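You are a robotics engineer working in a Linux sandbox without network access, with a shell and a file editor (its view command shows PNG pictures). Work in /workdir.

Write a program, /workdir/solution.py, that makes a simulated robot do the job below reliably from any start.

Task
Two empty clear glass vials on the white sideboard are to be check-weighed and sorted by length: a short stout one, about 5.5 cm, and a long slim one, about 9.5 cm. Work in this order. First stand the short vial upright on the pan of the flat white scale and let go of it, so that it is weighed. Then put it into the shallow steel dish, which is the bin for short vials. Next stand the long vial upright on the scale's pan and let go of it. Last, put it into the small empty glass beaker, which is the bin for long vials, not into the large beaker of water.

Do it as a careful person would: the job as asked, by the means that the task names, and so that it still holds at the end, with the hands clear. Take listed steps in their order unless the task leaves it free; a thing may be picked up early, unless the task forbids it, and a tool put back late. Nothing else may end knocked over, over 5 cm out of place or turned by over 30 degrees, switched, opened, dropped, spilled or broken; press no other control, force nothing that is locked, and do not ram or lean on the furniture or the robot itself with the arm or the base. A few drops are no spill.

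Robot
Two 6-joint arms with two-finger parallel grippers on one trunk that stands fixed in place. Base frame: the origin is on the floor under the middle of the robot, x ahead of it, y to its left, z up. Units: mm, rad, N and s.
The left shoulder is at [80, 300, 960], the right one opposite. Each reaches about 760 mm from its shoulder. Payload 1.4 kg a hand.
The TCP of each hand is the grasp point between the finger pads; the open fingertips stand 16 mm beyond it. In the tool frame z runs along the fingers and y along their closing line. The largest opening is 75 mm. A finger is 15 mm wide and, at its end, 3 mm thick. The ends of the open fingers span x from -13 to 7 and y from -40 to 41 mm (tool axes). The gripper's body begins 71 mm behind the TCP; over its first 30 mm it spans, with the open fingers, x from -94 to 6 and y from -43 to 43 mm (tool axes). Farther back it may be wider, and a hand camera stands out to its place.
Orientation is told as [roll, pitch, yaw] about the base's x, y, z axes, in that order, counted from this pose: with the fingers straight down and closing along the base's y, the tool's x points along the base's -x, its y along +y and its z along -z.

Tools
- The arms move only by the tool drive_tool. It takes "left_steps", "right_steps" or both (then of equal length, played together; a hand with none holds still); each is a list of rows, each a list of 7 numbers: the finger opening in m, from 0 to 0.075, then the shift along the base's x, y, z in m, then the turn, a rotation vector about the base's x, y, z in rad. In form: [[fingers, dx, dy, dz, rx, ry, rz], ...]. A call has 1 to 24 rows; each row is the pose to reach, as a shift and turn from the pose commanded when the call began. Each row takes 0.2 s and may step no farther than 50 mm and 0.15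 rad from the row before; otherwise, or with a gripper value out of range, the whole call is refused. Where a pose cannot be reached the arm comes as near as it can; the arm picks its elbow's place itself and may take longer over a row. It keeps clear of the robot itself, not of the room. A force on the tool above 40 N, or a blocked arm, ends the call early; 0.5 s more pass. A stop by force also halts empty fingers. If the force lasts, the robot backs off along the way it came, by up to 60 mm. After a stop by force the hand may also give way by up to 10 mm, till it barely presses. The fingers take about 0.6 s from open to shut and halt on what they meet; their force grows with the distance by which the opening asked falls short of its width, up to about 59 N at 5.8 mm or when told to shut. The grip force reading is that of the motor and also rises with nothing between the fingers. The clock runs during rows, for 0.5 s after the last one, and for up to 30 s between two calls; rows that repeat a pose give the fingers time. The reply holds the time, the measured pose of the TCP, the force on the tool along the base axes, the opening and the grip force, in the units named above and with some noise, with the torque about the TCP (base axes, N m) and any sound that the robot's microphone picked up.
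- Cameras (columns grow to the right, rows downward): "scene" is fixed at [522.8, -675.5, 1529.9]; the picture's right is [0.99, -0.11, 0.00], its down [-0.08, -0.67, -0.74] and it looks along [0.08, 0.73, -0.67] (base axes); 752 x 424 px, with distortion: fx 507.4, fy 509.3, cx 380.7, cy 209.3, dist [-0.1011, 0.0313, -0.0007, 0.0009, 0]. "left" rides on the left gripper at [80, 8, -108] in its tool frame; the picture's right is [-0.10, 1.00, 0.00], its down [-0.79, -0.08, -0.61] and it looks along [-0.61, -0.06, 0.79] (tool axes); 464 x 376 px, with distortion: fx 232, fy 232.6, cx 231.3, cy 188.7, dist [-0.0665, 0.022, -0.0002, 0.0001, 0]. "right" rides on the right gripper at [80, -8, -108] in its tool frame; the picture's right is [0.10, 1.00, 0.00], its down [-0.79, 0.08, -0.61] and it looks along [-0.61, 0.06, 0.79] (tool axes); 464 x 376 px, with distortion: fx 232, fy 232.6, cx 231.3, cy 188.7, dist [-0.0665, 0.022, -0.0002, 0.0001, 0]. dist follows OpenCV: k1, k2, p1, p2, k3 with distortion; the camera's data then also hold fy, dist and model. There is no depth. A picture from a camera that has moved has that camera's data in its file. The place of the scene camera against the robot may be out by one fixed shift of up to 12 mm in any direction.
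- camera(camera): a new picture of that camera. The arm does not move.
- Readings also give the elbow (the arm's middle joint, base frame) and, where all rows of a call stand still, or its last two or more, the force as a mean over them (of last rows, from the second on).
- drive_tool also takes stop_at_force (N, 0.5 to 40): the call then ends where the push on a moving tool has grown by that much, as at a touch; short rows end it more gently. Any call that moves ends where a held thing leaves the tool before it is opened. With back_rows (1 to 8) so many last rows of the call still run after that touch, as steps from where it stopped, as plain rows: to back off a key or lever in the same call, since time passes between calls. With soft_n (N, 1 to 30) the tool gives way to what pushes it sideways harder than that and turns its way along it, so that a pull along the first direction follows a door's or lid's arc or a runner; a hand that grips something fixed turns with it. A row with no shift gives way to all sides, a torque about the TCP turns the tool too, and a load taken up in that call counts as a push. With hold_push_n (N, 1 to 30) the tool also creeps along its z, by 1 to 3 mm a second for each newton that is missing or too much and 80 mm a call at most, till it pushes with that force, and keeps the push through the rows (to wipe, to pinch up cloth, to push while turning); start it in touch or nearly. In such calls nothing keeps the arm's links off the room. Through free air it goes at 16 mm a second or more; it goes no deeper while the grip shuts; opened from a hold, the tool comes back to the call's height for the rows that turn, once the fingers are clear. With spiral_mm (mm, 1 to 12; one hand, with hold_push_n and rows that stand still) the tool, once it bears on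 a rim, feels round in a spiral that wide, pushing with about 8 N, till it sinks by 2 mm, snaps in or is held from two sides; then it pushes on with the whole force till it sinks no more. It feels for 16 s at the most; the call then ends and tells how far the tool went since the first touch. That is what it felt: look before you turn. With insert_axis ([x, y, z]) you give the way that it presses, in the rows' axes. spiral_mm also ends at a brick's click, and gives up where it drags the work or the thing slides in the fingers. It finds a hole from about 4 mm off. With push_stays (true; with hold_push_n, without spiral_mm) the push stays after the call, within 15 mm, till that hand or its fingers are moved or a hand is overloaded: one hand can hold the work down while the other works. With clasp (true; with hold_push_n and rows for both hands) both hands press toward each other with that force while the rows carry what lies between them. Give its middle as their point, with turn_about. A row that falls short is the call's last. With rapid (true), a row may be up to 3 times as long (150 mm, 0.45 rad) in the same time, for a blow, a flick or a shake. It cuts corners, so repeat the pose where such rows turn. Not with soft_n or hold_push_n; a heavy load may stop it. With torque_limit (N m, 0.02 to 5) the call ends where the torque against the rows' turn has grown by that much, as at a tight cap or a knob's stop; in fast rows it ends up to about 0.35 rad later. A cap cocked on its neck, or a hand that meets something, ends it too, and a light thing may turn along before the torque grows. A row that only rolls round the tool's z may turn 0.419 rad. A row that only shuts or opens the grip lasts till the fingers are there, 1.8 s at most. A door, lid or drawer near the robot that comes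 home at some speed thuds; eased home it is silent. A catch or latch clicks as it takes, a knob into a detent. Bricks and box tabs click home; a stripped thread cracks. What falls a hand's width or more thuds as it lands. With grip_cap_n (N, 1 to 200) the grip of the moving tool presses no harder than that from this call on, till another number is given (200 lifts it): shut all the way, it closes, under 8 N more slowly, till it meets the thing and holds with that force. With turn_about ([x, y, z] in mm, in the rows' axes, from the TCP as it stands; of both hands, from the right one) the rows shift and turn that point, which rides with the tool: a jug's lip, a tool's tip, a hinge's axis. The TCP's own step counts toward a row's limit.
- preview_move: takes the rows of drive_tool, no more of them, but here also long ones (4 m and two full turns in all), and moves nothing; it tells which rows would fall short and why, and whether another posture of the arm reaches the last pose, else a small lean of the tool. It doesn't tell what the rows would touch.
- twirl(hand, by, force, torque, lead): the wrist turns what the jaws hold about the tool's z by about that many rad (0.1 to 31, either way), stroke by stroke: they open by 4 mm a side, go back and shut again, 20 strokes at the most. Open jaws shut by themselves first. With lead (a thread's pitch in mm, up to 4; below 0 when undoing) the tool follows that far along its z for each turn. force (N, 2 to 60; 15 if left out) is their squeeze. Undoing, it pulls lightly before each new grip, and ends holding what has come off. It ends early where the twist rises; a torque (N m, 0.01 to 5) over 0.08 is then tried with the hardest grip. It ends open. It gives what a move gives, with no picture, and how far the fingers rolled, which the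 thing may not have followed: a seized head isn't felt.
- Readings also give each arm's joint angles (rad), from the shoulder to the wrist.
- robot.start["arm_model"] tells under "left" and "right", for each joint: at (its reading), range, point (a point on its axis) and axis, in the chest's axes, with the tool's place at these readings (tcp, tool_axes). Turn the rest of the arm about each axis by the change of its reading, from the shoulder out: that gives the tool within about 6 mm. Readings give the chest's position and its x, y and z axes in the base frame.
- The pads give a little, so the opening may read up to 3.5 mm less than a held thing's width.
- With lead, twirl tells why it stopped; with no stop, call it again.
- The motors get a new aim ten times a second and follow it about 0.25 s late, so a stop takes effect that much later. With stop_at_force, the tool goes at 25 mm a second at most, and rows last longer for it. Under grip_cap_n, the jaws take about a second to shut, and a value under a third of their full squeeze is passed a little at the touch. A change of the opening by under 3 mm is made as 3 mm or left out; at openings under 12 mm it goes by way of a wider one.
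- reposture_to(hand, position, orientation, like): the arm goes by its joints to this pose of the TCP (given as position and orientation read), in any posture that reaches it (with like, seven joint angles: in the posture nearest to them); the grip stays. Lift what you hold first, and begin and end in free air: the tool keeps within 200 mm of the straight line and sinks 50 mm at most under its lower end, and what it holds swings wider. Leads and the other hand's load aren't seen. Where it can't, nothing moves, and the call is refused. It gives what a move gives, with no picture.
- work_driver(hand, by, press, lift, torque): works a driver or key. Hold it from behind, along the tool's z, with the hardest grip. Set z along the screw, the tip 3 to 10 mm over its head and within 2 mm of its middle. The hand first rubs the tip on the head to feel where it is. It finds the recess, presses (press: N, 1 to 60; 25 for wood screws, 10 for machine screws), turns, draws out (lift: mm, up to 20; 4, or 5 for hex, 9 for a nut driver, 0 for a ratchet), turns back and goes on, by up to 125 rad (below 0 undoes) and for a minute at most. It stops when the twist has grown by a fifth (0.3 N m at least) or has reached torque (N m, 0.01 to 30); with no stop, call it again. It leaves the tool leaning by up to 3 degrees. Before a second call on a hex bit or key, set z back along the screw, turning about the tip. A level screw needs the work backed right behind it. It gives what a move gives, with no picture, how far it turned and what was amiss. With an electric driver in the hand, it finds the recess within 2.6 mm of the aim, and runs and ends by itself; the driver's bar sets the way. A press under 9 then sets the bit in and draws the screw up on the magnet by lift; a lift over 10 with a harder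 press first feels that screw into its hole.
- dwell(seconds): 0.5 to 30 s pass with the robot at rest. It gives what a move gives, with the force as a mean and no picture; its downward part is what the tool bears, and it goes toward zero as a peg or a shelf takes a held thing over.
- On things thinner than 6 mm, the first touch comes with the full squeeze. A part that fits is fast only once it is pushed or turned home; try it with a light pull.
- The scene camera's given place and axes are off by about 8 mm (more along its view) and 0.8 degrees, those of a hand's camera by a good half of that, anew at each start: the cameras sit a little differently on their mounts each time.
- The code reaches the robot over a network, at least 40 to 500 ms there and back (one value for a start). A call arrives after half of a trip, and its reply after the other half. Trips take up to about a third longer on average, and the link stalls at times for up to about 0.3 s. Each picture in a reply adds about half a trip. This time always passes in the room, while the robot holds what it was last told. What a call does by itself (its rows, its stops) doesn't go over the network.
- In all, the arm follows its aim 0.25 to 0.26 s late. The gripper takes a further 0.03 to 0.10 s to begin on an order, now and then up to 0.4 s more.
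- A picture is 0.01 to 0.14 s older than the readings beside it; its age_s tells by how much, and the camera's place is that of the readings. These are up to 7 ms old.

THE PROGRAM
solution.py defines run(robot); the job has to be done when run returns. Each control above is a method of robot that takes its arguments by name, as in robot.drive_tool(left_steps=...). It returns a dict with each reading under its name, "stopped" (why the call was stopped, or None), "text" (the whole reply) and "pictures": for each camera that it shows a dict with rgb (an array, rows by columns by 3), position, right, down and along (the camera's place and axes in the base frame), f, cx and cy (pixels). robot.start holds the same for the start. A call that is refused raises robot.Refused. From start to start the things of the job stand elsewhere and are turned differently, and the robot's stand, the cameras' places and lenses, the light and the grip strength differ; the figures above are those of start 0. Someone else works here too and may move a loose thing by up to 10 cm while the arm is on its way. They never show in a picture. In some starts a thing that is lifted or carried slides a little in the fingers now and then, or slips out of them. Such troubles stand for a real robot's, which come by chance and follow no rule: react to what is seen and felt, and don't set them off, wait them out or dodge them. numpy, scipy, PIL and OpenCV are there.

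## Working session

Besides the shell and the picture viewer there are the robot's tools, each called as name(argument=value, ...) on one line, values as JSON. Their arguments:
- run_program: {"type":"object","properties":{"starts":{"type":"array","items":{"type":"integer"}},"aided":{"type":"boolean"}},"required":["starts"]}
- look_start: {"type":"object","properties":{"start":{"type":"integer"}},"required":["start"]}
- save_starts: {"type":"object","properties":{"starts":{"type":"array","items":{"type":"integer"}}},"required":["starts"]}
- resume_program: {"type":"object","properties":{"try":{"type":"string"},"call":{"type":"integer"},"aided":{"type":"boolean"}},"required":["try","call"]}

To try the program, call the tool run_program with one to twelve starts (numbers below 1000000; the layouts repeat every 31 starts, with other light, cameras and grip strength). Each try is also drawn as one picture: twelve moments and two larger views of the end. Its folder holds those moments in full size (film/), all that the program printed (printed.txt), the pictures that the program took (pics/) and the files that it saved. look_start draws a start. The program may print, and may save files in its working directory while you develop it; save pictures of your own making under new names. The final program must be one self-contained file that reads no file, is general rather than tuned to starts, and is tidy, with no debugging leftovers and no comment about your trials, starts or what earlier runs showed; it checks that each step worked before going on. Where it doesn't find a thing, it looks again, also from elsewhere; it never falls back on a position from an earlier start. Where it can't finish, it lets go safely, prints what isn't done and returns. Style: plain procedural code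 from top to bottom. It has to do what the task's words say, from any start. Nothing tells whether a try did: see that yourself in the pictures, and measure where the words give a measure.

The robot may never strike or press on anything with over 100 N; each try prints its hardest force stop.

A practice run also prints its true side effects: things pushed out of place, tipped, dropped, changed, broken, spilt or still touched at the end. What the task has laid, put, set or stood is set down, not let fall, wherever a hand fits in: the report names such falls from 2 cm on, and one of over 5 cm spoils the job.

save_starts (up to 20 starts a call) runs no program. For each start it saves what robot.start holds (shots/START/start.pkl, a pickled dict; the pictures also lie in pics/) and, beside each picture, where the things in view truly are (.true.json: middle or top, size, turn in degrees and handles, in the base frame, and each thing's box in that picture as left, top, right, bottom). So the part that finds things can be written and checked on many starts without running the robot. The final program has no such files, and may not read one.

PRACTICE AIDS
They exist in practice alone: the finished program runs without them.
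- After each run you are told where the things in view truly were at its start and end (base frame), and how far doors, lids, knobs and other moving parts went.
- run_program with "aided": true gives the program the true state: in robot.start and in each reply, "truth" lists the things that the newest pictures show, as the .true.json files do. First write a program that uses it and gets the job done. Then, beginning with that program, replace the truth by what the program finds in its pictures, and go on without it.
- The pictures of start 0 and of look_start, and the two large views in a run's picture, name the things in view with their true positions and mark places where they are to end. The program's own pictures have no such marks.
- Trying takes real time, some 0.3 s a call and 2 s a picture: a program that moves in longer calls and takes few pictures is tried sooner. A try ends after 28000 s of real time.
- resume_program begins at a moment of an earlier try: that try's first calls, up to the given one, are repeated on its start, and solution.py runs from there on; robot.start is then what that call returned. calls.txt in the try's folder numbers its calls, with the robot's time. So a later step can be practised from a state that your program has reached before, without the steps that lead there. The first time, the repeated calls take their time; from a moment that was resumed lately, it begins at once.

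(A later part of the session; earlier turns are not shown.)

```bash
cd /workdir && cat src/20_cam.py src/30_find.py
```

```text
# ---------------------------------------------------------------- pictures

def blur(image, sigma):
    return cv2.GaussianBlur(image, (0, 0), sigma)


def grain(light):
    """How plain an image is, edges aside; and its edges as vectors at twice their angle, at most 1 long."""
    down, across = np.gradient(light)
    xx, xy, yy = (blur(product, 1.2) for product in (across * across, across * down, down * down))
    least = np.sqrt(np.maximum((xx + yy) / 2 - np.hypot((xx - yy) / 2, xy), 0))
    return -least, np.array([xx - yy, 2 * xy]) / (xx + yy + 0.02 ** 2)


def free_of_hands(job, view):
    """A map that is 1 wherever neither of the dark grippers hides the room."""
    dark = view.light < np.percentile(view.light, 65) - 0.62
    _, parts = cv2.connectedComponents(cv2.morphologyEx(dark.astype(np.uint8), cv2.MORPH_OPEN, np.ones((3, 3))))
    other = OTHER[view.arm.hand]
    position, axes = true_pose(job, other)
    marks = project(view, position + hand_spheres(other, job.reading[other + "_grip_width"])[:, :3] @ axes.T)
    labels = np.r_[parts[-25:, 190:275].ravel(), sample(np.float32(parts), marks.round())]
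    hands = cv2.morphologyEx(np.isin(parts, labels[labels > 0]).astype(np.uint8), cv2.MORPH_CLOSE, np.ones((5, 5)))
    return 1 - cv2.dilate(hands, np.ones((5, 5))).astype(np.float32)


def make_view(job, hand, picture):
    """A hand camera's picture as maps that depend little on the light, with the pose it was taken in."""
    logs = np.log(blur(picture["rgb"].astype(np.float32), 0.6) + 8)
    light, redness = logs.mean(2), blur(logs[..., 0] - logs[..., 1], 0.8)
    left, _, right = np.linalg.svd(np.array([picture["right"], picture["down"], picture["along"]], float).T)
    position, axes = read_pose(job, hand)
    plainness, edges = grain(light)
    view = placed(SimpleNamespace(
        arm=job.arms[hand], picture=picture, joints=read_joints(job, hand), light=light, plainness=plainness,
        edges=edges, redness=redness, greenness=-redness, warmth=logs[..., 0] - logs[..., 2],
        lens_position=(np.array(picture["position"]) - position) @ axes, lens_axes=axes.T @ left @ right),
        job.arms[hand].offsets)
    view.free = free_of_hands(job, view)
    return view


def look(job, hand):
    return make_view(job, hand, job.robot.camera(camera=hand)["pictures"][hand])


def placed(view, offsets):
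    """The view with its camera where it truly is, given the offsets of the arm's joints."""
    position, axes = corrected_pose(view.arm, view.joints, offsets)
    eye = position + axes @ (view.lens_position + view.arm.mount)
    return SimpleNamespace(**{**vars(view), "eye": eye, "axes": axes @ view.lens_axes})


def to_pixels(view, rays):
    """Pixels of directions in the camera's axes; far outside the picture for what it cannot see."""
    picture = view.picture
    depth = np.maximum(rays[..., 2], 1e-3)
    x, y = np.clip(rays[..., 0] / depth, -2, 2), np.clip(rays[..., 1] / depth, -2, 2)
    square = np.minimum(x * x + y * y, 2)
    bend = 1 + square * (picture["dist"][0] + square * picture["dist"][1])
    return np.stack([picture["f"] * bend * x + picture["cx"], picture["fy"] * bend * y + picture["cy"]], -1)


def project(view, points):
    return to_pixels(view, (points - view.eye.astype(points.dtype)) @ view.axes.astype(points.dtype))


def sample(image, pixels):
    """An image's values at pixels of any array shape; zero outside of it."""
    flat = np.asarray(pixels, np.float32).reshape(-1, 2)
    padded = np.resize(flat, (len(flat) // 1000 + 1, 1000, 2))
    return cv2.remap(image, padded, None, cv2.INTER_LINEAR).ravel()[:len(flat)].reshape(pixels.shape[:-1])


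def grid(*ranges):
    """All combinations of the ranges' values, one in each row."""
    return np.stack(np.meshgrid(*ranges, indexing="ij"), -1).reshape(-1, len(ranges)).astype(float)


def spread(half, step):
    count = int(round(half / step))
    return step * np.arange(-count, count + 1)
# ---------------------------------------------------------------- finding things by their outlines

def outline(rows, image, soft=None, calm=0.5, blunt=1.0):
    """An outline whose inside is lower in one of a view's images by 'soft' or more, and whose outside is calm.

    A row holds a point, its outward normal and its weight.  'blunt' widens the tolerance.
    """
    rows = np.array(rows, np.float32)
    return SimpleNamespace(points=rows[:, :3], normals=rows[:, 3:6], weights=rows[:, 6] / rows[:, 6].sum(),
                           image=image, soft=soft, calm=calm, blunt=blunt)


def rectangle_rows(half_length, half_width, height, count, x=0.0):
    shares = np.linspace(-0.8, 0.8, count)
    return [row for side in (-1, 1) for share in shares
            for row in ([x + side * half_length, share * half_width, height, side, 0, 0, 1],
                        [x + share * half_length, side * half_width, height, 0, side, 0, 1])]


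def side_rows(radius, heights, weight=1.0):
    return [[0, side * radius, height, 0, side, 0, weight] for side in (-1, 1) for height in heights]


def end_rows(radius, height, shares, way, weight=1.0):
    """Points on the upper (way 1) or the lower (way -1) arc of a column's silhouette."""
    return [[way * radius * np.sqrt(1 - share ** 2), side * share * radius, height, 0.6 * way, 0, 0.8 * way, weight]
            for side in (-1, 1) for share in shares]


def column_rows(radius, bottom, top):
    return (side_rows(radius, np.linspace(bottom + 3, top - 3, 7))
            + end_rows(radius, top, (0.2, 0.6), 1) + end_rows(radius, bottom, (0.2, 0.6), -1))


def vial_rows(vial, radius):
    return (side_rows(radius, np.linspace(8, vial.shoulder - 2, 8), 1.25)
            + end_rows(radius, vial.shoulder + 1, (0.7, 0.88), 1, 1.5) + end_rows(radius, 1, (0.45,), -1, 0.5)
            + side_rows(5, vial.length - np.array([0, 3])) + end_rows(5, vial.length + 1, (0.4,), 1, 1.5))


def looks(name, close=False):
    """How a thing looks: its cues, each a list of outlines of which the best counts.

    With them come the step of a search for it and the score from which a find is sure.  Heights count from
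    what the thing stands on.  The outlines of round things are silhouettes, with x away from the camera.
    """
    if name in VIALS:
        # A square vial is wider when a corner faces the camera.  The room that it refracts makes it busy and warm.
        vial = VIALS[name]
        widths = vial.width * np.array([1.02, 1.2, 1.38] if close else [1.2])
        body = column_rows(0.55 * vial.width, 2, vial.length - 3)
        cues, step, sure = [[outline(vial_rows(vial, width / 2), "light", 0.06) for width in widths],
                            [outline(body, "plainness", 0.012, blunt=2.4)],
                            [outline(body, "greenness", 0.03, blunt=2.4)]], 4, 0.18
    elif name == "scale":
        turns = heading(np.arange(8) * np.pi / 4)
        button = np.c_[[-86, -55, 19.7] + 9.5 * turns, turns, np.ones(8)]
        cues, step, sure = [[outline(rectangle_rows(12, 30, 18.3, 3, -85), "redness", 0.06, 0.3, 1.5)],
                            [outline(button, "light", 0.6, 0.3, 1.5)]], 3, 0.4
    else:
        shape, step, sure = {
            "dish": (outline(rectangle_rows(70, 50, DISH_RIM_Z - TABLE_Z, 6) + rectangle_rows(69, 49, 2, 3), "edges"), 7, 0.55),
            "beaker": (outline(column_rows(BEAKER_RADIUS, 0, BEAKER_RIM_Z - TABLE_Z), "redness", 0.03, blunt=2), 5, 0.35),
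            "bottle": (outline(column_rows(20, 109, 127), "light", 0.8, 0.3), 6, 0.2),
            "cleaner": (outline(rectangle_rows(64, 88, 120, 5), "redness", 0.12, 0.3, 1.3), 7, 0.2),
        }[name.replace("second ", "")]
        cues = [[shape]]
    return SimpleNamespace(cues=cues, step=step, sure=sure, round=name not in ("scale", "dish", "cleaner"))


def match(view, shape, feet, frames, reach):
    """For an outline stood at many places: how clearly it shows, and what share of it is in sight.

    'frames' holds its axes at each place, in rows, and 'reach' the tolerance there in pixels.
    """
    local = shape.points.copy()
    local[:, 0] *= np.sign((view.eye - feet.mean(0)) @ frames[0, 2] - local[:, 2])
    points, normals = feet[:, None] + local @ frames, shape.normals @ frames
    pixels = project(view, points)
    outward = project(view, points + normals) - pixels
    outward *= shape.blunt * reach[:, None, None] / np.maximum(np.linalg.norm(outward, axis=-1, keepdims=True), 1e-6)
    probes = [pixels + steps * outward for steps in (-0.7, 1.0, 2.6)]
    inside, outside, beyond = (sample(getattr(view, shape.image), probe) for probe in probes)
    seen = (sample(view.free, probes[0]) > 0.99) & (sample(view.free, probes[2]) > 0.99)
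    clear = np.tanh((outside - inside) / shape.soft) - shape.calm * np.tanh(abs(beyond - outside) / shape.soft)
    return (clear * seen) @ shape.weights, seen @ shape.weights


def match_edges(view, shape, feet, frames, reach):
    """The same for an outline of straight, level edges, whichever of their sides is the darker one."""
    points = feet[:, None] + shape.points @ frames
    pixels = project(view, points)
    along = project(view, points + np.cross(frames[:1, 2], shape.normals @ frames[0])) - pixels
    along /= np.maximum(np.linalg.norm(along, axis=-1, keepdims=True), 1e-6)
    across = along[..., ::-1] * [-1, 1] * reach[:, None, None]
    twice = along[..., 1] ** 2 - along[..., 0] ** 2, -2 * along[..., 0] * along[..., 1]
    clear = np.max([sum(sample(part, pixels + steps * across) * share for part, share in zip(view.edges, twice))
                    for steps in (-0.5, 0, 0.5)], 0)
    seen = sample(view.free, pixels) > 0.99
    return (clear * seen) @ shape.weights, seen @ shape.weights


def clarity(view, name, feet, step, yaw=0.0, up=UP):
    """How clearly a thing shows at each of many places a step apart, and what share of it is in sight."""
    thing, rays = looks(name, close=step <= 2), feet - view.eye
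    side = np.cross(up, rays if thing.round else np.tile(heading(yaw), (len(feet), 1)))
    side /= np.linalg.norm(side, axis=1, keepdims=True)
    frames = np.float32(np.stack([np.cross(side, up), side, np.tile(up, (len(feet), 1))], 1))
    reach = np.float32(np.maximum(1.3, view.picture["f"] * max(1.4, 0.7 * step) / np.linalg.norm(rays, axis=1)))
    return np.mean([np.max([(match_edges if shape.image == "edges" else match)(view, shape, np.float32(feet), frames, reach)
                            for shape in cue], 0) for cue in thing.cues], 0)


def prism_of(job, name):
    if name in job.lying:
        return np.r_[job.things[name], VIALS[name].length / 2, VIALS[name].width / 2, 2, TABLE_Z + VIALS[name].width]
    return np.r_[job.things[name], SHAPES[name]]


def floor_at(job, points):
    """The height of what a vial would stand on at given places."""
    floors = np.full(np.shape(points)[:-1], TABLE_Z)
    for name, floor in (("scale", PAN_Z), ("dish", DISH_FLOOR_Z), ("beaker", BEAKER_FLOOR_Z)):
        if name in job.things:
            floors = np.where(outline_gap(points, prism_of(job, name)) < 0, floor, floors)
    return floors


def barred(job, name, feet):
    """Which places a thing cannot stand at, for the other things that are known."""
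    taken = (feet[:, 0] < job.front) | (feet[:, 0] > job.front + TABLE_DEPTH)
    for other in job.things.keys() - {name} - (set() if name in VIALS else VIALS.keys()):
        gap = outline_gap(feet, prism_of(job, other))
        inside = gap < min(SHAPES[name][:2]) + SHAPES[name][2] - 10
        if name in VIALS and other == "dish":
            inside &= gap > -8
        elif name in VIALS and other == "scale":
            inside &= (gap > -8) | ((feet - prism_of(job, other)[:3]) @ heading(job.things[other][2]) < -55)
        taken |= inside
    return taken


def search(job, views, name, xs, ys, yaws=(0.0,)):
    """Where on a grid the views agree best on an upright thing: its x, y and yaw, and how clear it is there."""
    feet = grid(xs, ys, [TABLE_Z])
    if name in VIALS:
        feet[:, 2] = floor_at(job, feet)
    taken, best = barred(job, name, feet), (None, -np.inf)
    for yaw in yaws:
        scores = np.array([clarity(view, name, feet, xs[1] - xs[0], yaw) for view in views])
        clear = scores[:, 0].reshape(-1, len(xs), len(ys))
        if len(views) > 1:
            clear = (clear + ndimage.maximum_filter(clear, (1, 3, 3))) / 2
        total = np.where(taken, -1, clear.sum(0).ravel() / (0.7 * scores[:, 1].sum(0) + 0.3 * len(views)))
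        if total.max() > best[1]:
            best = (np.r_[feet[total.argmax(), :2], yaw], total.max())
    return best


def possible_yaws(name):
    return np.arange(0, 180, 9) * DEG if name == "dish" else (0.0,)


def find(job, views, name):
    """Seek a thing all over the sideboard.  Tells whether it was found."""
    thing = looks(name)
    place, score = search(job, views, name, job.front + np.arange(0, TABLE_DEPTH - 15, thing.step),
                          spread(700, thing.step), possible_yaws(name))
    if score > thing.sure:
        job.things[name] = place
    return score > thing.sure


def pin_down(job, views, name, place):
    """A thing's exact place near a rough one, and how clear it is there."""
    x, y, yaw = place
    return search(job, views, name, x + spread(13.5, 1.5), y + spread(13.5, 1.5),
                  (0.0,) if looks(name).round else yaw + spread(8 * DEG, 2 * DEG))


def relocate(job, views, name):
    """Seek a thing at and around its last place, as it may have been moved.  Tells whether it was found."""
    thing, last = looks(name), job.things[name]
    around, _ = search(job, views, name, last[0] + spread(125, thing.step), last[1] + spread(125, thing.step),
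                       possible_yaws(name))
    place, score = pin_down(job, views, name, last)
    elsewhere, other_score = pin_down(job, views, name, around)
    if other_score > score + 0.05:
        place, score = elsewhere, other_score
    if score > thing.sure:
        job.things[name] = place
    return score > thing.sure


def seek_vial(views, name, middles, ups, step):
    """Of many places of a vial's middle and directions of its axis, the pair that the views agree on best.

    With them comes how clear the vial is there.
    """
    finds = []
    for up in ups:
        axis = middles + np.array([-0.5, -0.3, 0, 0.3])[:, None, None] * VIALS[name].length * up
        clear, seen = np.sum([clarity(view, name, axis[0], step, up=up)
                              * np.minimum(1.5 * sample(view.free, project(view, axis[1:])).mean(0), 1)
                              for view in views], 0)
        scores = clear / (0.7 * seen + 0.3 * len(views))
        finds.append((middles[scores.argmax()], up, scores.max()))
    return max(finds, key=lambda find: find[2])


def without_others(job, view, name):
    """A view without the sides of other things and the scale's panel, whose edges may pass for those of a vial."""
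    free, ways = np.ones_like(view.free), heading((np.arange(0, 361, 15) + 7) * DEG)
    for other in job.things.keys() - {name}:
        x, y, yaw, half_length, half_width, rounding, top = prism_of(job, other)
        ring = [x, y, 0] + (np.sign(ways) * [half_length, half_width, 0] + (rounding + 3) * ways) @ spin(yaw * UP).T
        low, high = (project(view, ring + height * UP) for height in (TABLE_Z, top))
        for side in np.stack([low[:-1], low[1:], high[1:], high[:-1]], 1):
            cv2.fillConvexPoly(free, np.int32(side), 0)
    x, y, yaw = job.things["scale"]
    panel = [x, y, PAN_Z] + np.array([[-105, -80, 0], [-70, -80, 0], [-70, 40, 0], [-105, 40, 0]]) @ spin(yaw * UP).T
    cv2.fillConvexPoly(free, np.int32(project(view, panel)), 0)
    return SimpleNamespace(**{**vars(view), "free": view.free * cv2.erode(free, np.ones((7, 7)))})


def toward_neck(views, name, middle, up):
    """A lying vial's axis, turned to point at its neck.  The glass shows a dark spot at the neck's base."""
    length, dark = VIALS[name].length, 0
    along = spread(length / 2 + 8, 0.5)
    for view in views:
        pixels = project(view, middle + spread(7, 0.5)[:, None, None] * np.cross(UP, up) + along[:, None] * up)
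        strip = sample(view.light, pixels)
        dark += ((ndimage.grey_closing(strip, (1, 21)) - strip) * sample(view.free, pixels)).mean(0)
    return up if along[(ndimage.gaussian_filter1d(dark, 6) * (abs(along) > 0.15 * length)).argmax()] > 0 else -up


def find_vial(job, views, name, spots):
    """Seek a vial at spots 4 mm apart, standing or lying, and note where it seems to be.  Gives how clear it is."""
    vial, views = VIALS[name], [without_others(job, view, name) for view in views]
    spots, near = spots[~barred(job, name, spots)], grid(spread(9, 1.5), spread(9, 1.5), [0])
    spots[:, 2] = floor_at(job, spots)
    middle, _, _ = seek_vial(views, name, spots + vial.length / 2 * UP, [UP], 4)
    finds = [seek_vial(views, name, middle + near, [UP], 2)]
    middle, up, _ = seek_vial(views, name, spots + vial.width / 2 * UP, heading(np.arange(0, 360, 15) * DEG), 4)
    ups = spin(np.outer(spread(10 * DEG, 5 * DEG), UP)) @ toward_neck(views, name, middle, up)
    finds.append(seek_vial(views, name, middle + near, ups, 2))
    lying = finds[1][2] > finds[0][2] + 0.02
    middle, up, score = finds[int(lying)]
    job.things[name] = np.r_[middle[:2], np.arctan2(up[1], up[0]) if lying else 0]
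    job.lying = {name} if lying else set()
    return score


def in_bin(job, view, name, target):
    """Whether a view from above shows a vial standing in the dish, or standing or leaning in the beaker."""
    if not relocate(job, [view], target):
        return False
    x, y, yaw = job.things[target]
    half_length, half_width, lean = (50, 32, 0) if target == "dish" else (14, 14, 21 * DEG)
    middles = grid(spread(half_length, 2), spread(half_width, 2), [VIALS[name].length / 2]) @ spin(yaw * UP).T
    ups = spin(grid(spread(lean, 5 * DEG), spread(lean, 5 * DEG), [0])) @ UP
    return seek_vial([view], name, middles + [x, y, floor_at(job, job.things[target])], ups, 2)[2] > looks(name).sure


def sight(job, view, name):
    """From a level look at a vial close by: how far it stands aside of its place, and how clear it is there."""
    foot = foot_of(job, name)
    shifts = grid([0], spread(12, 0.75), spread(6, 1.5)) @ spin(bearing(view.eye, foot) * UP).T
    clear, seen = clarity(view, name, foot + shifts, 1)
    scores = clear / (0.7 * seen + 0.3) - 0.0003 * (shifts ** 2).sum(1)
    return shifts[scores.argmax()] * [1, 1, 0], scores.max()


def foot_of(job, name):
    return np.r_[job.things[name][:2], floor_at(job, job.things[name])]


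def tool_plane(pitch):
    """The directions ahead and up, in the axes of a tool that is raised by a pitch."""
    return np.array([upright_in_tool(pitch + np.pi / 2), upright_in_tool(pitch)])


def measure_lean(job, held, view):
    """From a view from the side: the tool's pitch at which the held vial is upright.

    The vial's edges run along and across its axis, so they add up best when the picture is averaged in these
    directions.  The farther the vial has slid in the fingers, the more it may have turned.
    """
    position, axes = true_pose(job, held.hand)
    width, foot = int(VIALS[held.name].width / 0.75), held.foot @ upright_in_tool(held.pitch)
    leans, aheads, heights = spread(40 * DEG, DEG), spread(33, 0.75), np.arange(min(foot, -20) - 6, -4, 0.75)
    planes = np.array([tool_plane(held.pitch + lean) for lean in leans]) @ axes.T
    pixels = project(view, position + grid(aheads, heights) @ planes).reshape(len(leans), len(aheads), -1, 2)
    light = np.where(sample(view.free, pixels) > 0.99, sample(view.light, pixels), np.nan)
    sides, ends = light[:, 2:, 8:] - light[:, :-2, 8:], light[:, 1:-1, 2:28] - light[:, 1:-1, :26]
    if not np.isfinite(sides).any():
        return held.pitch
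    soft = 5 * np.nanmedian(abs(sides)) + 0.005
    along = np.nansum(np.tanh(sides / soft), 2) ** 2 / (np.isfinite(sides).sum(2) + 5)
    across = ndimage.uniform_filter1d(np.nan_to_num(np.tanh(ends / soft)), width, axis=1) ** 2
    strengths = ndimage.uniform_filter1d(along, width + 8, axis=1) + 0.3 * width * across.mean(2)
    belief = 0.5 + 0.5 * np.exp(-(leans / ((8 + 2 * max(held.first_foot - foot - 3, 0)) * DEG)) ** 2)
    return held.pitch + leans[((strengths[:, abs(aheads[1:-1]) < 18].max(1) + 0.5) * belief).argmax()]


def measure_shoulder(job, held, view, lowest):
    """From the hand's own view: how far above the TCP the held vial's shoulder is, at most 'lowest' below its last place.

    It shows between the fingers as a thin dark line, with upright lines below it and nothing above the neck.
    """
    def mean_over(values, start, end):
        return np.roll(ndimage.uniform_filter1d(values, 2 * (end - start) + 1), -start - end)

    position, axes = true_pose(job, held.hand)
    ahead, up = tool_plane(held.pitch)
    heights = np.arange(-32, 70, 0.5)
    points = (held.foot @ ahead) * ahead + heights[:, None, None] * up + spread(8, 0.5)[:, None] * [0, 1, 0]
    strip = sample(view.light, project(view, position + points @ axes.T))
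    level, upright = (np.tanh((ndimage.grey_closing(strip, size) - strip) / 0.4)[:, 6:-6].mean(1)
                      for size in ((15, 1), (1, 9)))
    body, above = mean_over(upright, -12, 8), mean_over(level + upright, 14, 20)
    scores = mean_over(level, -1, 1) * np.tanh(body / 0.1) + 1.5 * body - 0.7 * above
    slides = held.foot @ up + held.shoulder - heights
    scores += 0.2 * np.exp(-(slides / 5) ** 2)
    return heights[np.where((slides > -12) & (slides < lowest) & (heights > -18), scores, -np.inf).argmax()]
```

```bash
cd /workdir && cat src/35_cal.py src/40_plan.py
```

```text
# ---------------------------------------------------------------- calibration

def calibrate_mount(views):
    """How far the camera sits from its nominal place on the hand, from the tips of the wide open fingers."""
    light = np.max([view.light - np.percentile(view.light, 65) for view in views], 0)
    dark = cv2.morphologyEx((light < -0.55).astype(np.uint8), cv2.MORPH_OPEN, np.ones((2, 2)))
    _, parts = cv2.connectedComponents(dark)
    gripper = parts == np.bincount(parts[dark > 0]).argmax()
    view, tips = views[-1], []
    nominal = np.array([[4.6, -39.5, 12.9], [4.6, 40.9, 12.9]])
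    for column, row in to_pixels(view, (nominal - view.lens_position) @ view.lens_axes).astype(int):
        rows, columns = np.nonzero(gripper[row - 24:row + 30, column - 30:column + 30])
        if not len(rows) or rows.min() == 0:
            return np.zeros(3)
        tips.append([column - 30 + columns[rows <= rows.min() + 4].mean(), row - 24 + rows.min()])
    fit = least_squares(
        lambda mount: (to_pixels(view, (nominal - view.lens_position - mount) @ view.lens_axes) - tips).ravel(),
        np.zeros(3))
    return fit.x if abs(fit.fun).max() < 2.5 else np.zeros(3)


def rough_offsets(views):
    """The offsets of an arm's wrist joints and the x of the sideboard's front, from the top's two long edges."""
    wrists = grid(*[spread(9 * DEG, 1.2 * DEG)] * 3)
    fronts = np.arange(FRONT_NEAREST, FRONT_FARTHEST, 7.0)
    score = np.zeros((len(wrists), len(fronts))) - 0.004 * ((wrists / (6 * DEG)) ** 2).sum(1)[:, None]
    for view in views:
        base = placed(view, JOINT_SAG)
        probes = [placed(view, JOINT_SAG + DEG * joint) for joint in np.eye(6)[3:]]
        eyes = base.eye + wrists / DEG @ [probe.eye - base.eye for probe in probes]
        axes = spin(wrists / DEG @ [turn_between(base.axes, probe.axes) for probe in probes]) @ base.axes
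        for image, depth, limit in ((3 * view.warmth, 0, 0.12), (view.light, TABLE_DEPTH, 0.2)):
            fall = np.clip(-7 * np.gradient(blur(image, 2.5), axis=0), -limit, limit) * (blur(view.free, 3) > 0.97)
            points = grid(fronts + depth, base.eye[1] + spread(400, 32), [TABLE_Z])
            rays = np.float32(points - eyes[:, None]) @ np.float32(axes)
            score += sample(fall, to_pixels(view, rays)).reshape(len(wrists), len(fronts), -1).mean(2)
    best_wrist, best_front = np.unravel_index(score.argmax(), score.shape)
    return JOINT_SAG + np.r_[0, 0, 0, wrists[best_wrist]], fronts[best_front]


def find_edges(view, points, outward, tangents, channels, reach):
    """Seek steps up along 'outward' near model points: their pixels, normals and which ones were found."""
    pixels = project(view, points)
    along = project(view, points + tangents) - pixels
    normals = np.c_[-along[:, 1], along[:, 0]] / np.maximum(np.linalg.norm(along, axis=1), 1e-9)[:, None]
    normals *= np.sign(((project(view, points + outward) - pixels) * normals).sum(1))[:, None]
    offsets = spread(reach + 1, 0.25)
    probes = pixels[:, None] + normals[:, None] * offsets[:, None]
    values = np.where(channels[:, None], -3 * sample(view.warmth, probes), sample(view.light, probes))
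    steps = (values[:, 8:] - values[:, :-8]) * (1 - 0.4 * (offsets[4:-4] / reach) ** 2)
    found = (sample(view.free, probes).min(1) > 0.99) & (steps.max(1) > 0.05)
    return pixels + normals * offsets[4:-4][steps.argmax(1), None], normals, found


def landmark_edges(front, scale):
    """Points on the top's long edges and round the scale's display and button, for find_edges."""
    turn = np.arange(12) * np.pi / 6
    long, short = np.linspace(-26, 26, 8), np.linspace(-8, 8, 4)
    marks = np.vstack([grid([-97, -73], long, [0.3]), grid(short - 85, [-30, 30], [0.3]),
                       [-86, -55, 1.7] + 9.7 * heading(turn)])
    outward = heading(np.r_[[np.pi] * 8, [0] * 8, [-np.pi / 2, np.pi / 2] * 4, turn] + scale[2])
    edges = grid([front, front + TABLE_DEPTH], spread(480, 16), [TABLE_Z])
    at_front = edges[:, 0] == front
    points = np.vstack([edges, [scale[0], scale[1], PAN_Z] + marks @ spin(scale[2] * UP).T])
    outward = np.vstack([heading(np.where(at_front, 0, np.pi)), outward])
    return points, outward, np.cross(UP, outward), np.r_[at_front, np.zeros(len(marks), bool)]


def refine_offsets(job, views, scales):
    """Fit both arms' joint offsets, the sideboard's front and the scale's place to the edges in all views.

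    For each view, 'scales' holds the place where the scale seems to stand in it.
    """
    def placed_by(values, view):
        return placed(view, values[4:].reshape(2, 6)[HANDS.index(view.arm.hand)] * DEG)

    def model(values):
        return landmark_edges(values[0], values[1:4] * [1, 1, DEG])

    def misfit(values):
        points = model(values)[0]
        gaps = [((project(placed_by(values, view), points) - pixels) * normals).sum(1)[found]
                for view, (pixels, normals, found) in zip(views, edges)]
        gaps = np.concatenate(gaps) / softness
        return np.r_[0.5 * softness * np.sign(gaps) * np.sqrt(np.log1p(gaps ** 2)),
                     ((values[4:].reshape(2, 6) * DEG - JOINT_SAG) / JOINT_SCATTER).ravel()]

    values = np.r_[job.front, job.things["scale"] / [1, 1, DEG],
                   np.concatenate([job.arms[hand].offsets / DEG for hand in HANDS])]
    edges = [find_edges(view, *landmark_edges(job.front, scale), 5) for view, scale in zip(views, scales)]
    for softness, reach in ((6.0, 4), (1.6, 3), (1.2, 3), (1.2, 3)):
        values = least_squares(misfit, values, max_nfev=15).x
        edges = [find_edges(placed_by(values, view), *model(values), reach) for view in views]
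    for hand, offsets in zip(HANDS, values[4:].reshape(2, 6)):
        job.arms[hand].offsets = offsets * DEG
    job.front, job.things["scale"] = values[0], values[1:4] * [1, 1, DEG]


def calibrate(job, views):
    """Calibrate both arms on the sideboard's edges and the scale.  Tells whether the scale was found."""
    fronts = []
    for arm in job.arms.values():
        arm.offsets, front = rough_offsets([view for view in views if view.arm is arm])
        fronts.append(front)
    job.front = np.mean(fronts)
    views = [placed(view, view.arm.offsets) for view in views]
    finds = [search(job, [view], "scale", job.front + np.arange(100, 320, 3), spread(360, 3)) for view in views]
    sure = [place for place, score in finds if score > looks("scale").sure]
    if len(sure) < 2:
        return False
    scale = job.things["scale"] = np.median(sure, 0)
    refine_offsets(job, views, [place if np.linalg.norm(place - scale) < 30 else scale for place, _ in finds])
    return True
# ---------------------------------------------------------------- planning

def prisms(job, skip=()):
    """What stands in the room, in rows of x, y, yaw, half length, half width, rounding, top, hollow."""
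    rows = [[job.front + TABLE_DEPTH / 2, 0, 0, TABLE_DEPTH / 2, 2000, 0, TABLE_Z, 0],
            [job.front + TABLE_DEPTH + 505, 0, 0, 500, 2000, 0, 3000, 0]]
    for name in job.things:
        if name not in skip:
            rows.append([*prism_of(job, name), name == "dish"])
            if name in VIALS:
                rows[-1][6] += foot_of(job, name)[2] - TABLE_Z
    return np.array(rows, float)


def outline_gap(points, prism):
    """Level distance from points to a prism's outline, below 0 inside."""
    x, y, yaw, half_length, half_width, rounding = prism[:6]
    dx, dy = points[..., 0] - x, points[..., 1] - y
    along = abs(dx * np.cos(yaw) + dy * np.sin(yaw)) - half_length
    across = abs(dy * np.cos(yaw) - dx * np.sin(yaw)) - half_width
    return (np.hypot(np.maximum(along, 0), np.maximum(across, 0))
            + np.minimum(np.maximum(along, across), 0) - rounding)


def clearance(positions, axes, spheres, room):
    """The least distance from spheres that ride on the tool to the room, for each pose."""
    points = np.float32(positions[..., None, :] + spheres[..., :3] @ np.swapaxes(axes, -1, -2))
    least = np.inf
    for prism in np.float32(room):
        level, above = outline_gap(points, prism), points[..., 2] - prism[6]
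        if prism[7]:
            level = abs(level + 1.5) - 1.5
        gap = np.hypot(np.maximum(level, 0), np.maximum(above, 0)) + np.minimum(np.maximum(level, above), 0)
        least = np.minimum(least, (gap - spheres[..., 3]).min(-1))
    return least


def hand_spheres(hand, opening):
    """The fingers, the gripper's body and the camera as spheres (x, y, z, radius) in the tool's axes."""
    finger = np.array([[0, 2, 9, 7], [-5, 4, -12, 12], [-10, 6, -35, 17], [-15, 8, -58, 21], [-48, 4, -60, 18]])
    finger = finger + [0, opening / 2, 0, 0]
    body = [*grid([-20, -70], [-20, 20], [-88], [28]), [-43, 0, -130, 36], [-43, 0, -175, 44]]
    camera = [[88, 8 * SIDE[hand], -118, 18], [55, 6 * SIDE[hand], -120, 10], [20, 3 * SIDE[hand], -120, 12]]
    return np.vstack([finger, finger * [1, -1, 1, 1], body, camera])


def upright_in_tool(pitch):
    return np.stack([-np.sin(pitch), np.zeros(np.shape(pitch)), -np.cos(pitch)], -1)


def vial_spheres(held):
    heights = np.linspace(8, VIALS[held.name].length - 8, 5)
    return np.c_[held.foot + heights[:, None] * upright_in_tool(held.pitch), np.full(5, 14.0)]


def strain(gap, reach):
    """A cost that grows as a pose runs short of room or of reach; over IMPOSSIBLE where it has none."""
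    return ((np.maximum(20 - gap, 0) / 5) ** 2 + (np.maximum(32 - reach, 0) / 7) ** 2
            + (np.maximum(10 - reach, 0) / 2) ** 2 + IMPOSSIBLE * (np.maximum(3 - gap, 0) + np.maximum(2 - reach, 0)))


def other_hand(job, hand):
    """A prism round the other hand."""
    position, axes = true_pose(job, OTHER[hand])
    yaw = np.arctan2(axes[1, 1], axes[0, 1]) - np.pi / 2
    return [*(position - 130 * heading(yaw))[:2], yaw, 100, 0, 55, position[2] + 250, 0]


def pose_strain(job, hand, positions, axes, opening, skip=()):
    gap = clearance(positions, axes, hand_spheres(hand, opening), prisms(job, skip))
    return strain(gap, solve(job, hand, positions, axes)[1])


def pulled_in(job, hand, position, axes, margin=10):
    """The pose, drawn toward the shoulder until it is well in reach."""
    inward = -heading(bearing(arm_foot(hand), position))
    for _ in range(40):
        if solve(job, hand, position, axes)[1] > margin:
            break
        position = position + 4 * inward
    return position, axes


def moving_spheres(job, hand):
    arm = job.arms[hand]
    spheres = hand_spheres(hand, arm.held.width if arm.held else arm.opening)
    return np.vstack([spheres, vial_spheres(arm.held)]) if arm.held else spheres


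def lost_hold(job, hand):
    """Whether a vial that the hand should hold has left its fingers."""
    held = job.arms[hand].held
    return bool(held) and job.reading[hand + "_grip_width"] < VIALS[held.name].width - 5


def routes_between(job, hand, start, goal):
    """Lists of poses that lead to a goal at several heights, in straight lines or by even turns of the joints."""
    arm, lowest, routes = job.arms[hand], min(start[0][2], goal[0][2]), []
    for level in np.arange(lowest, max(lowest + 1, 1080), 20):
        for back in (0, 40):
            vias = [pulled_in(job, hand, np.r_[position[:2], max(level, position[2])]
                              - back * heading(bearing(arm_foot(hand), position)), axes)
                    for position, axes in (start, goal)]
            rise, fall = ([via] * int(np.linalg.norm(via[0] - end[0]) > 8) for via, end in zip(vias, (start, goal)))
            routes.append(rise + fall + [goal])
            if np.linalg.norm(turn_between(start[1], goal[1])) > 70 * DEG:
                turns = np.linspace(*(solve(job, hand, *via)[0] for via in vias), 10)[1:-1]
                routes.append(rise + [corrected_pose(arm, joints, arm.offsets) for joints in turns] + fall + [goal])
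    return routes


def travel(job, hand, goal, step=40.0):
    """Go to a pose by the shortest way that leaves room, then tell whether the tool got there."""
    spheres, room = moving_spheres(job, hand), np.vstack([prisms(job), other_hand(job, hand)])

    def cost(route):
        positions, axes = between([true_pose(job, hand)] + route, 10)
        reach = solve(job, hand, positions, axes)[1]
        gap = clearance(positions, axes, spheres, room)
        return (np.maximum(24 - gap, 0) ** 2 / 20 + 20 * np.maximum(3 - reach, 0) + 1).sum()

    for _ in range(3):
        route = min(routes_between(job, hand, true_pose(job, hand), goal), key=cost)
        if move(job, hand, route, step) or lost_hold(job, hand):
            break
    return np.linalg.norm(true_pose(job, hand)[0] - goal[0]) < 25 and not lost_hold(job, hand)


def viewpoint(job, hand, point, yaw, distance, slope):
    """A free pose near the wished one that looks down on a point, with no clutter before or behind it."""
    options = grid(distance + np.arange(0, 261, 20), slope + spread(12 * DEG, 4 * DEG),
                   yaw + spread(40 * DEG, 8 * DEG), np.array([17, 22, 27]) * DEG)
    far, down, facing, below = options.T
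    axes = tool_axes(CAMERA_LEVEL - down + below, facing)
    eyes = point + far[:, None] * (np.sin(down)[:, None] * UP - np.cos(down)[:, None] * heading(facing))
    positions = eyes - axes @ [80, 8 * SIDE[hand], -108]
    gaps = clearance(positions, axes, moving_spheres(job, hand), np.vstack([prisms(job), other_hand(job, hand)]))
    cost = strain(gaps - 10, solve(job, hand, positions, axes)[1])
    cost += (((options - [distance, slope, yaw, 22 * DEG]) / [50, 8 * DEG, 15 * DEG, 6 * DEG]) ** 2).sum(1)
    sight_lines = point + (spread(200, 25)[:, None, None] / far[:, None]) * (point - eyes)
    for name in job.things.keys() & CLUTTER:
        prism = prism_of(job, name)
        gap = np.hypot(np.maximum(outline_gap(sight_lines, prism), 0), np.maximum(sight_lines[..., 2] - prism[6], 0))
        cost += (np.maximum(30 - gap.min(0), 0) / 13) ** 2
    return positions[cost.argmin()], axes[cost.argmin()]


def raised_pose(hand, inward, radius, height, pitch):
    """A pose high up in front of the shoulder, swung toward the other arm by an angle."""
    yaw = -SIDE[hand] * inward
    return arm_foot(hand) + radius * heading(yaw) + height * UP, tool_axes(pitch, yaw)


def stances(job, hand, target, name):
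    """Ways to stand a hand by a vial's foot at a target, in rows of x, y, z, lean, yaw, opening and cost."""
    x, y, yaw = job.things[target]
    offsets, slack, leans, drops, openings = np.zeros((1, 2)), 1, [0], [0], [NARROW_OPEN, WIDE_OPEN]
    if target == "scale":
        centre, offsets, slack = np.r_[x, y, PAN_Z] + PAN_AHEAD * heading(yaw), grid(spread(36, 18), spread(40, 20)), 22
        leans = np.array([0, -0.25, -0.5]) * VIALS[name].tipping
    elif target == "dish":
        centre, offsets, slack = np.r_[x, y, DISH_FLOOR_Z], grid(spread(36, 18), spread(16, 16)), 18
        leans = np.array([0, -5, -10]) * DEG
    elif target == "beaker":
        centre, leans, drops, openings = np.r_[x, y, BEAKER_FLOOR_Z], np.arange(-8, 21, 4) * DEG, range(0, 31, 3), [34]
    else:
        centre = foot_of(job, name)
    rows = []
    for spot, lean, drop, veer, opening in grid(range(len(offsets)), leans, drops, spread(40 * DEG, 10 * DEG), openings):
        offset = offsets[int(spot)]
        foot = centre + offset[0] * heading(yaw) + offset[1] * heading(yaw + np.pi / 2) + drop * UP
        facing = bearing(arm_foot(hand), foot) + veer
        if target == "beaker":
            foot = foot + (30 - drop / 2) * np.tan(lean) * heading(facing)
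        cost = (offset @ offset / slack ** 2 + (lean / ((2 if target == "scale" else 5) * DEG)) ** 2 + (drop / 5) ** 2
                + (veer / (25 * DEG)) ** 2 + (opening < WIDE_OPEN) * (1 if target == name else -0.5))
        rows.append([*foot, lean, facing, opening, cost])
    return np.array(rows)


def stance_pose(stance, pitch, foot_in_tool):
    axes = tool_axes(pitch + stance[..., 3], stance[..., 4])
    return stance[..., :3] - (axes @ foot_in_tool[..., None])[..., 0], axes


def way_up(stance):
    """The direction of a vial's axis in a stance."""
    return np.cos(stance[..., 3:4]) * UP - np.sin(stance[..., 3:4]) * heading(stance[..., 4])


def way_back(stance):
    """From a vial to where the open hand stands clear of it and sees it between the fingers."""
    return -STAND_OFF * heading(stance[..., 4]) + LIFT * UP


def way_out(stance, target):
    """From a stance to where the vial hangs clear above its target."""
    rise = LIFT + (BEAKER_RIM_Z - stance[..., 2:3] if target == "beaker" else 0)
    return rise * way_up(stance)


def stance_costs(job, hand, target, name, pitches, feet_in_tool):
    """The stances at a target, and what each costs for each of the ways to hold the vial."""
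    table = stances(job, hand, target, name)
    costs = np.zeros((len(table), len(pitches)))
    for opening in np.unique(table[:, 5]):
        rows = table[:, 5] == opening
        stance = table[rows, None]
        position, axes = stance_pose(stance, pitches, feet_in_tool)
        shifts, skip = [0, way_out(stance, target)], [name, "beaker"]
        if target != "beaker":
            shifts, skip = shifts + [way_back(stance) / 2, way_back(stance)], [name]
        costs[rows] = stance[..., 6] + np.max(
            [pose_strain(job, hand, position + shift, axes, opening, skip) for shift in shifts], 0)
        if target == "beaker":
            costs[rows] += IMPOSSIBLE * np.maximum(BEAKER_RIM_Z + 9.5 - position[..., 2], 0)
    return table, costs


def holds(name):
    """The ways to hold a vial: the tool's pitches, the vial's foot in the tool's axes and how ill each is liked."""
    grips = VIALS[name].grips
    pitches, heights = grid(np.arange(38, 71, 4) * DEG, grips).T
    liking = ((pitches / DEG - 44) / 14) ** 2 + (heights - grips[0]) / 4
    return pitches, -heights[:, None] * upright_in_tool(pitches), liking


def onward_costs(job, name, target):
    """A function that tells, for stances at a target, how hard it is to go on from there to the vial's bin."""
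    if target != "scale":
        return lambda table: np.zeros(len(table))
    pitches, feet, _ = holds(name)
    costs = {}
    for hand in HANDS:
        table, taking = stance_costs(job, hand, target, name, pitches, feet)
        total = (taking + stance_costs(job, hand, dict(STEPS)[name], name, pitches, feet)[1].min(0)).min(1)
        for stance, cost in zip(table, total):
            costs[tuple(stance[:2])] = min(cost, costs.get(tuple(stance[:2]), np.inf))
    spots, values = np.array(list(costs)), np.array(list(costs.values()))
    return lambda table: values[np.linalg.norm(table[:, None, :2] - spots, axis=2).argmin(1)]


def plan_transfer(job, name, target, hands, onward):
    """The hand, stance, pitch and grip height that best suit both taking a vial and its target."""
    pitches, feet, liking = holds(name)
    plans = []
    for hand in hands:
        table, taking = stance_costs(job, hand, name, name, pitches, feet)
        there, setting = stance_costs(job, hand, target, name, pitches, feet)
        total = taking.min(0) + (setting + onward(there)[:, None]).min(0) + liking
        best = total.argmin()
        plans.append(SimpleNamespace(cost=total[best], name=name, hand=hand, pitch=pitches[best], foot=feet[best],
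                                     stance=table[taking[:, best].argmin()]))
    return min(plans, key=lambda plan: plan.cost)


def plan_setting(job, held, target, onward):
    """The best stance at a target for a vial as it sits in the fingers, and its cost."""
    table, costs = stance_costs(job, held.hand, target, held.name, np.array([held.pitch]), held.foot[None])
    best = (costs[:, 0] + np.minimum(onward(table), 30)).argmin()
    return table[best], costs[best, 0]


def lying_grips(name, upending):
    """Ways to take a lying vial, in rows of the tool's yaw from the vial's, its pitch, the grip's height and cost.

    Only a hand that leans over the vial's neck can turn it upright.
    """
    vial = VIALS[name]
    if upending:
        table = grid([0], np.arange(-38, -17, 4) * DEG, vial.grips)
        return np.c_[table, (table[:, 2] - vial.grips[0]) / 4]
    askew, about, pitches, shares = grid(spread(60 * DEG, 10 * DEG), [0, np.pi], np.arange(-16, 65, 4) * DEG,
                                         [0.25, 0.4, 0.55, 0.7, 0.85]).T
    return np.c_[askew + about, pitches, shares * vial.shoulder,
                 (askew / (10 * DEG)) ** 2 + (pitches / (30 * DEG)) ** 2 + (8 * (shares - 0.55)) ** 2]


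def lying_pose(job, name, place, grip):
    """The tool's pose(s) with the fingertips on the floor on both sides of a lying vial."""
    position = place * [1, 1, 0] + (grip[..., 2:3] - VIALS[name].length / 2) * heading(place[..., 2])
    return (position + (floor_at(job, place)[..., None] + 14) * UP,
            tool_axes(grip[..., 1], place[..., 2] + grip[..., 0]))


def lying_costs(job, hand, name, places, grips):
    """What it costs a hand to be at a lying vial, for each of many places and ways to take it."""
    position, axes = lying_pose(job, name, places[:, None], grips)
    spheres, room = np.vstack([hand_spheres(hand, ASTRIDE), [*WRIST_IN_TOOL, 85]]), prisms(job, [name])
    spheres[spheres[:, 2] > -20, 3] -= 10
    return grips[:, 3] + np.max([strain(clearance(position + rise * UP, axes, spheres, room),
                                        solve(job, hand, position + rise * UP, axes)[1]) for rise in (0, 60)], 0)


def upending_costs(job, hand, name, places):
    """The same for taking it so that it can be stood on the scale."""
    grips = lying_grips(name, True)
    upright = grips[:, 1] + np.pi / 2
    setting = stance_costs(job, hand, "scale", name, upright, -grips[:, 2:3] * upright_in_tool(upright))[1].min(0)
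    return lying_costs(job, hand, name, places, grips) + setting / 2


def plan_lying(job, name):
    """The hand and the grip for a lying vial, and whether they can upend it.  The hand is None if neither reaches it."""
    places = job.things[name][None]
    costs = np.array([upending_costs(job, hand, name, places)[0] for hand in HANDS])
    upending = costs.min() < 45
    grips = lying_grips(name, upending)
    if not upending:
        costs = np.array([lying_costs(job, hand, name, places, grips)[0] for hand in HANDS])
    return HANDS[costs.min(1).argmin()] if costs.min() < IMPOSSIBLE else None, grips[costs.min(0).argmin()], upending


def plan_laying(job, hand, name, grip):
    """The tool's pose that lays a vial on a free place near the front edge, from where it can be upended."""
    half = VIALS[name].length / 2
    places = grid(job.front + np.arange(30, 111, 20), spread(480, 30), np.arange(0, 360, 15) * DEG)
    free = places[:, 0] - half * abs(np.cos(places[:, 2])) > job.front + 20
    for other in job.things.keys() - {name}:
        free &= outline_gap(places, prism_of(job, other)) > half + 15
    places = places[free]
    costs = lying_costs(job, hand, name, places, grip[None])[:, 0]
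    costs += np.min([upending_costs(job, each, name, places).min(1) for each in HANDS], 0)
    return lying_pose(job, name, places[costs.argmin()], grip)
```

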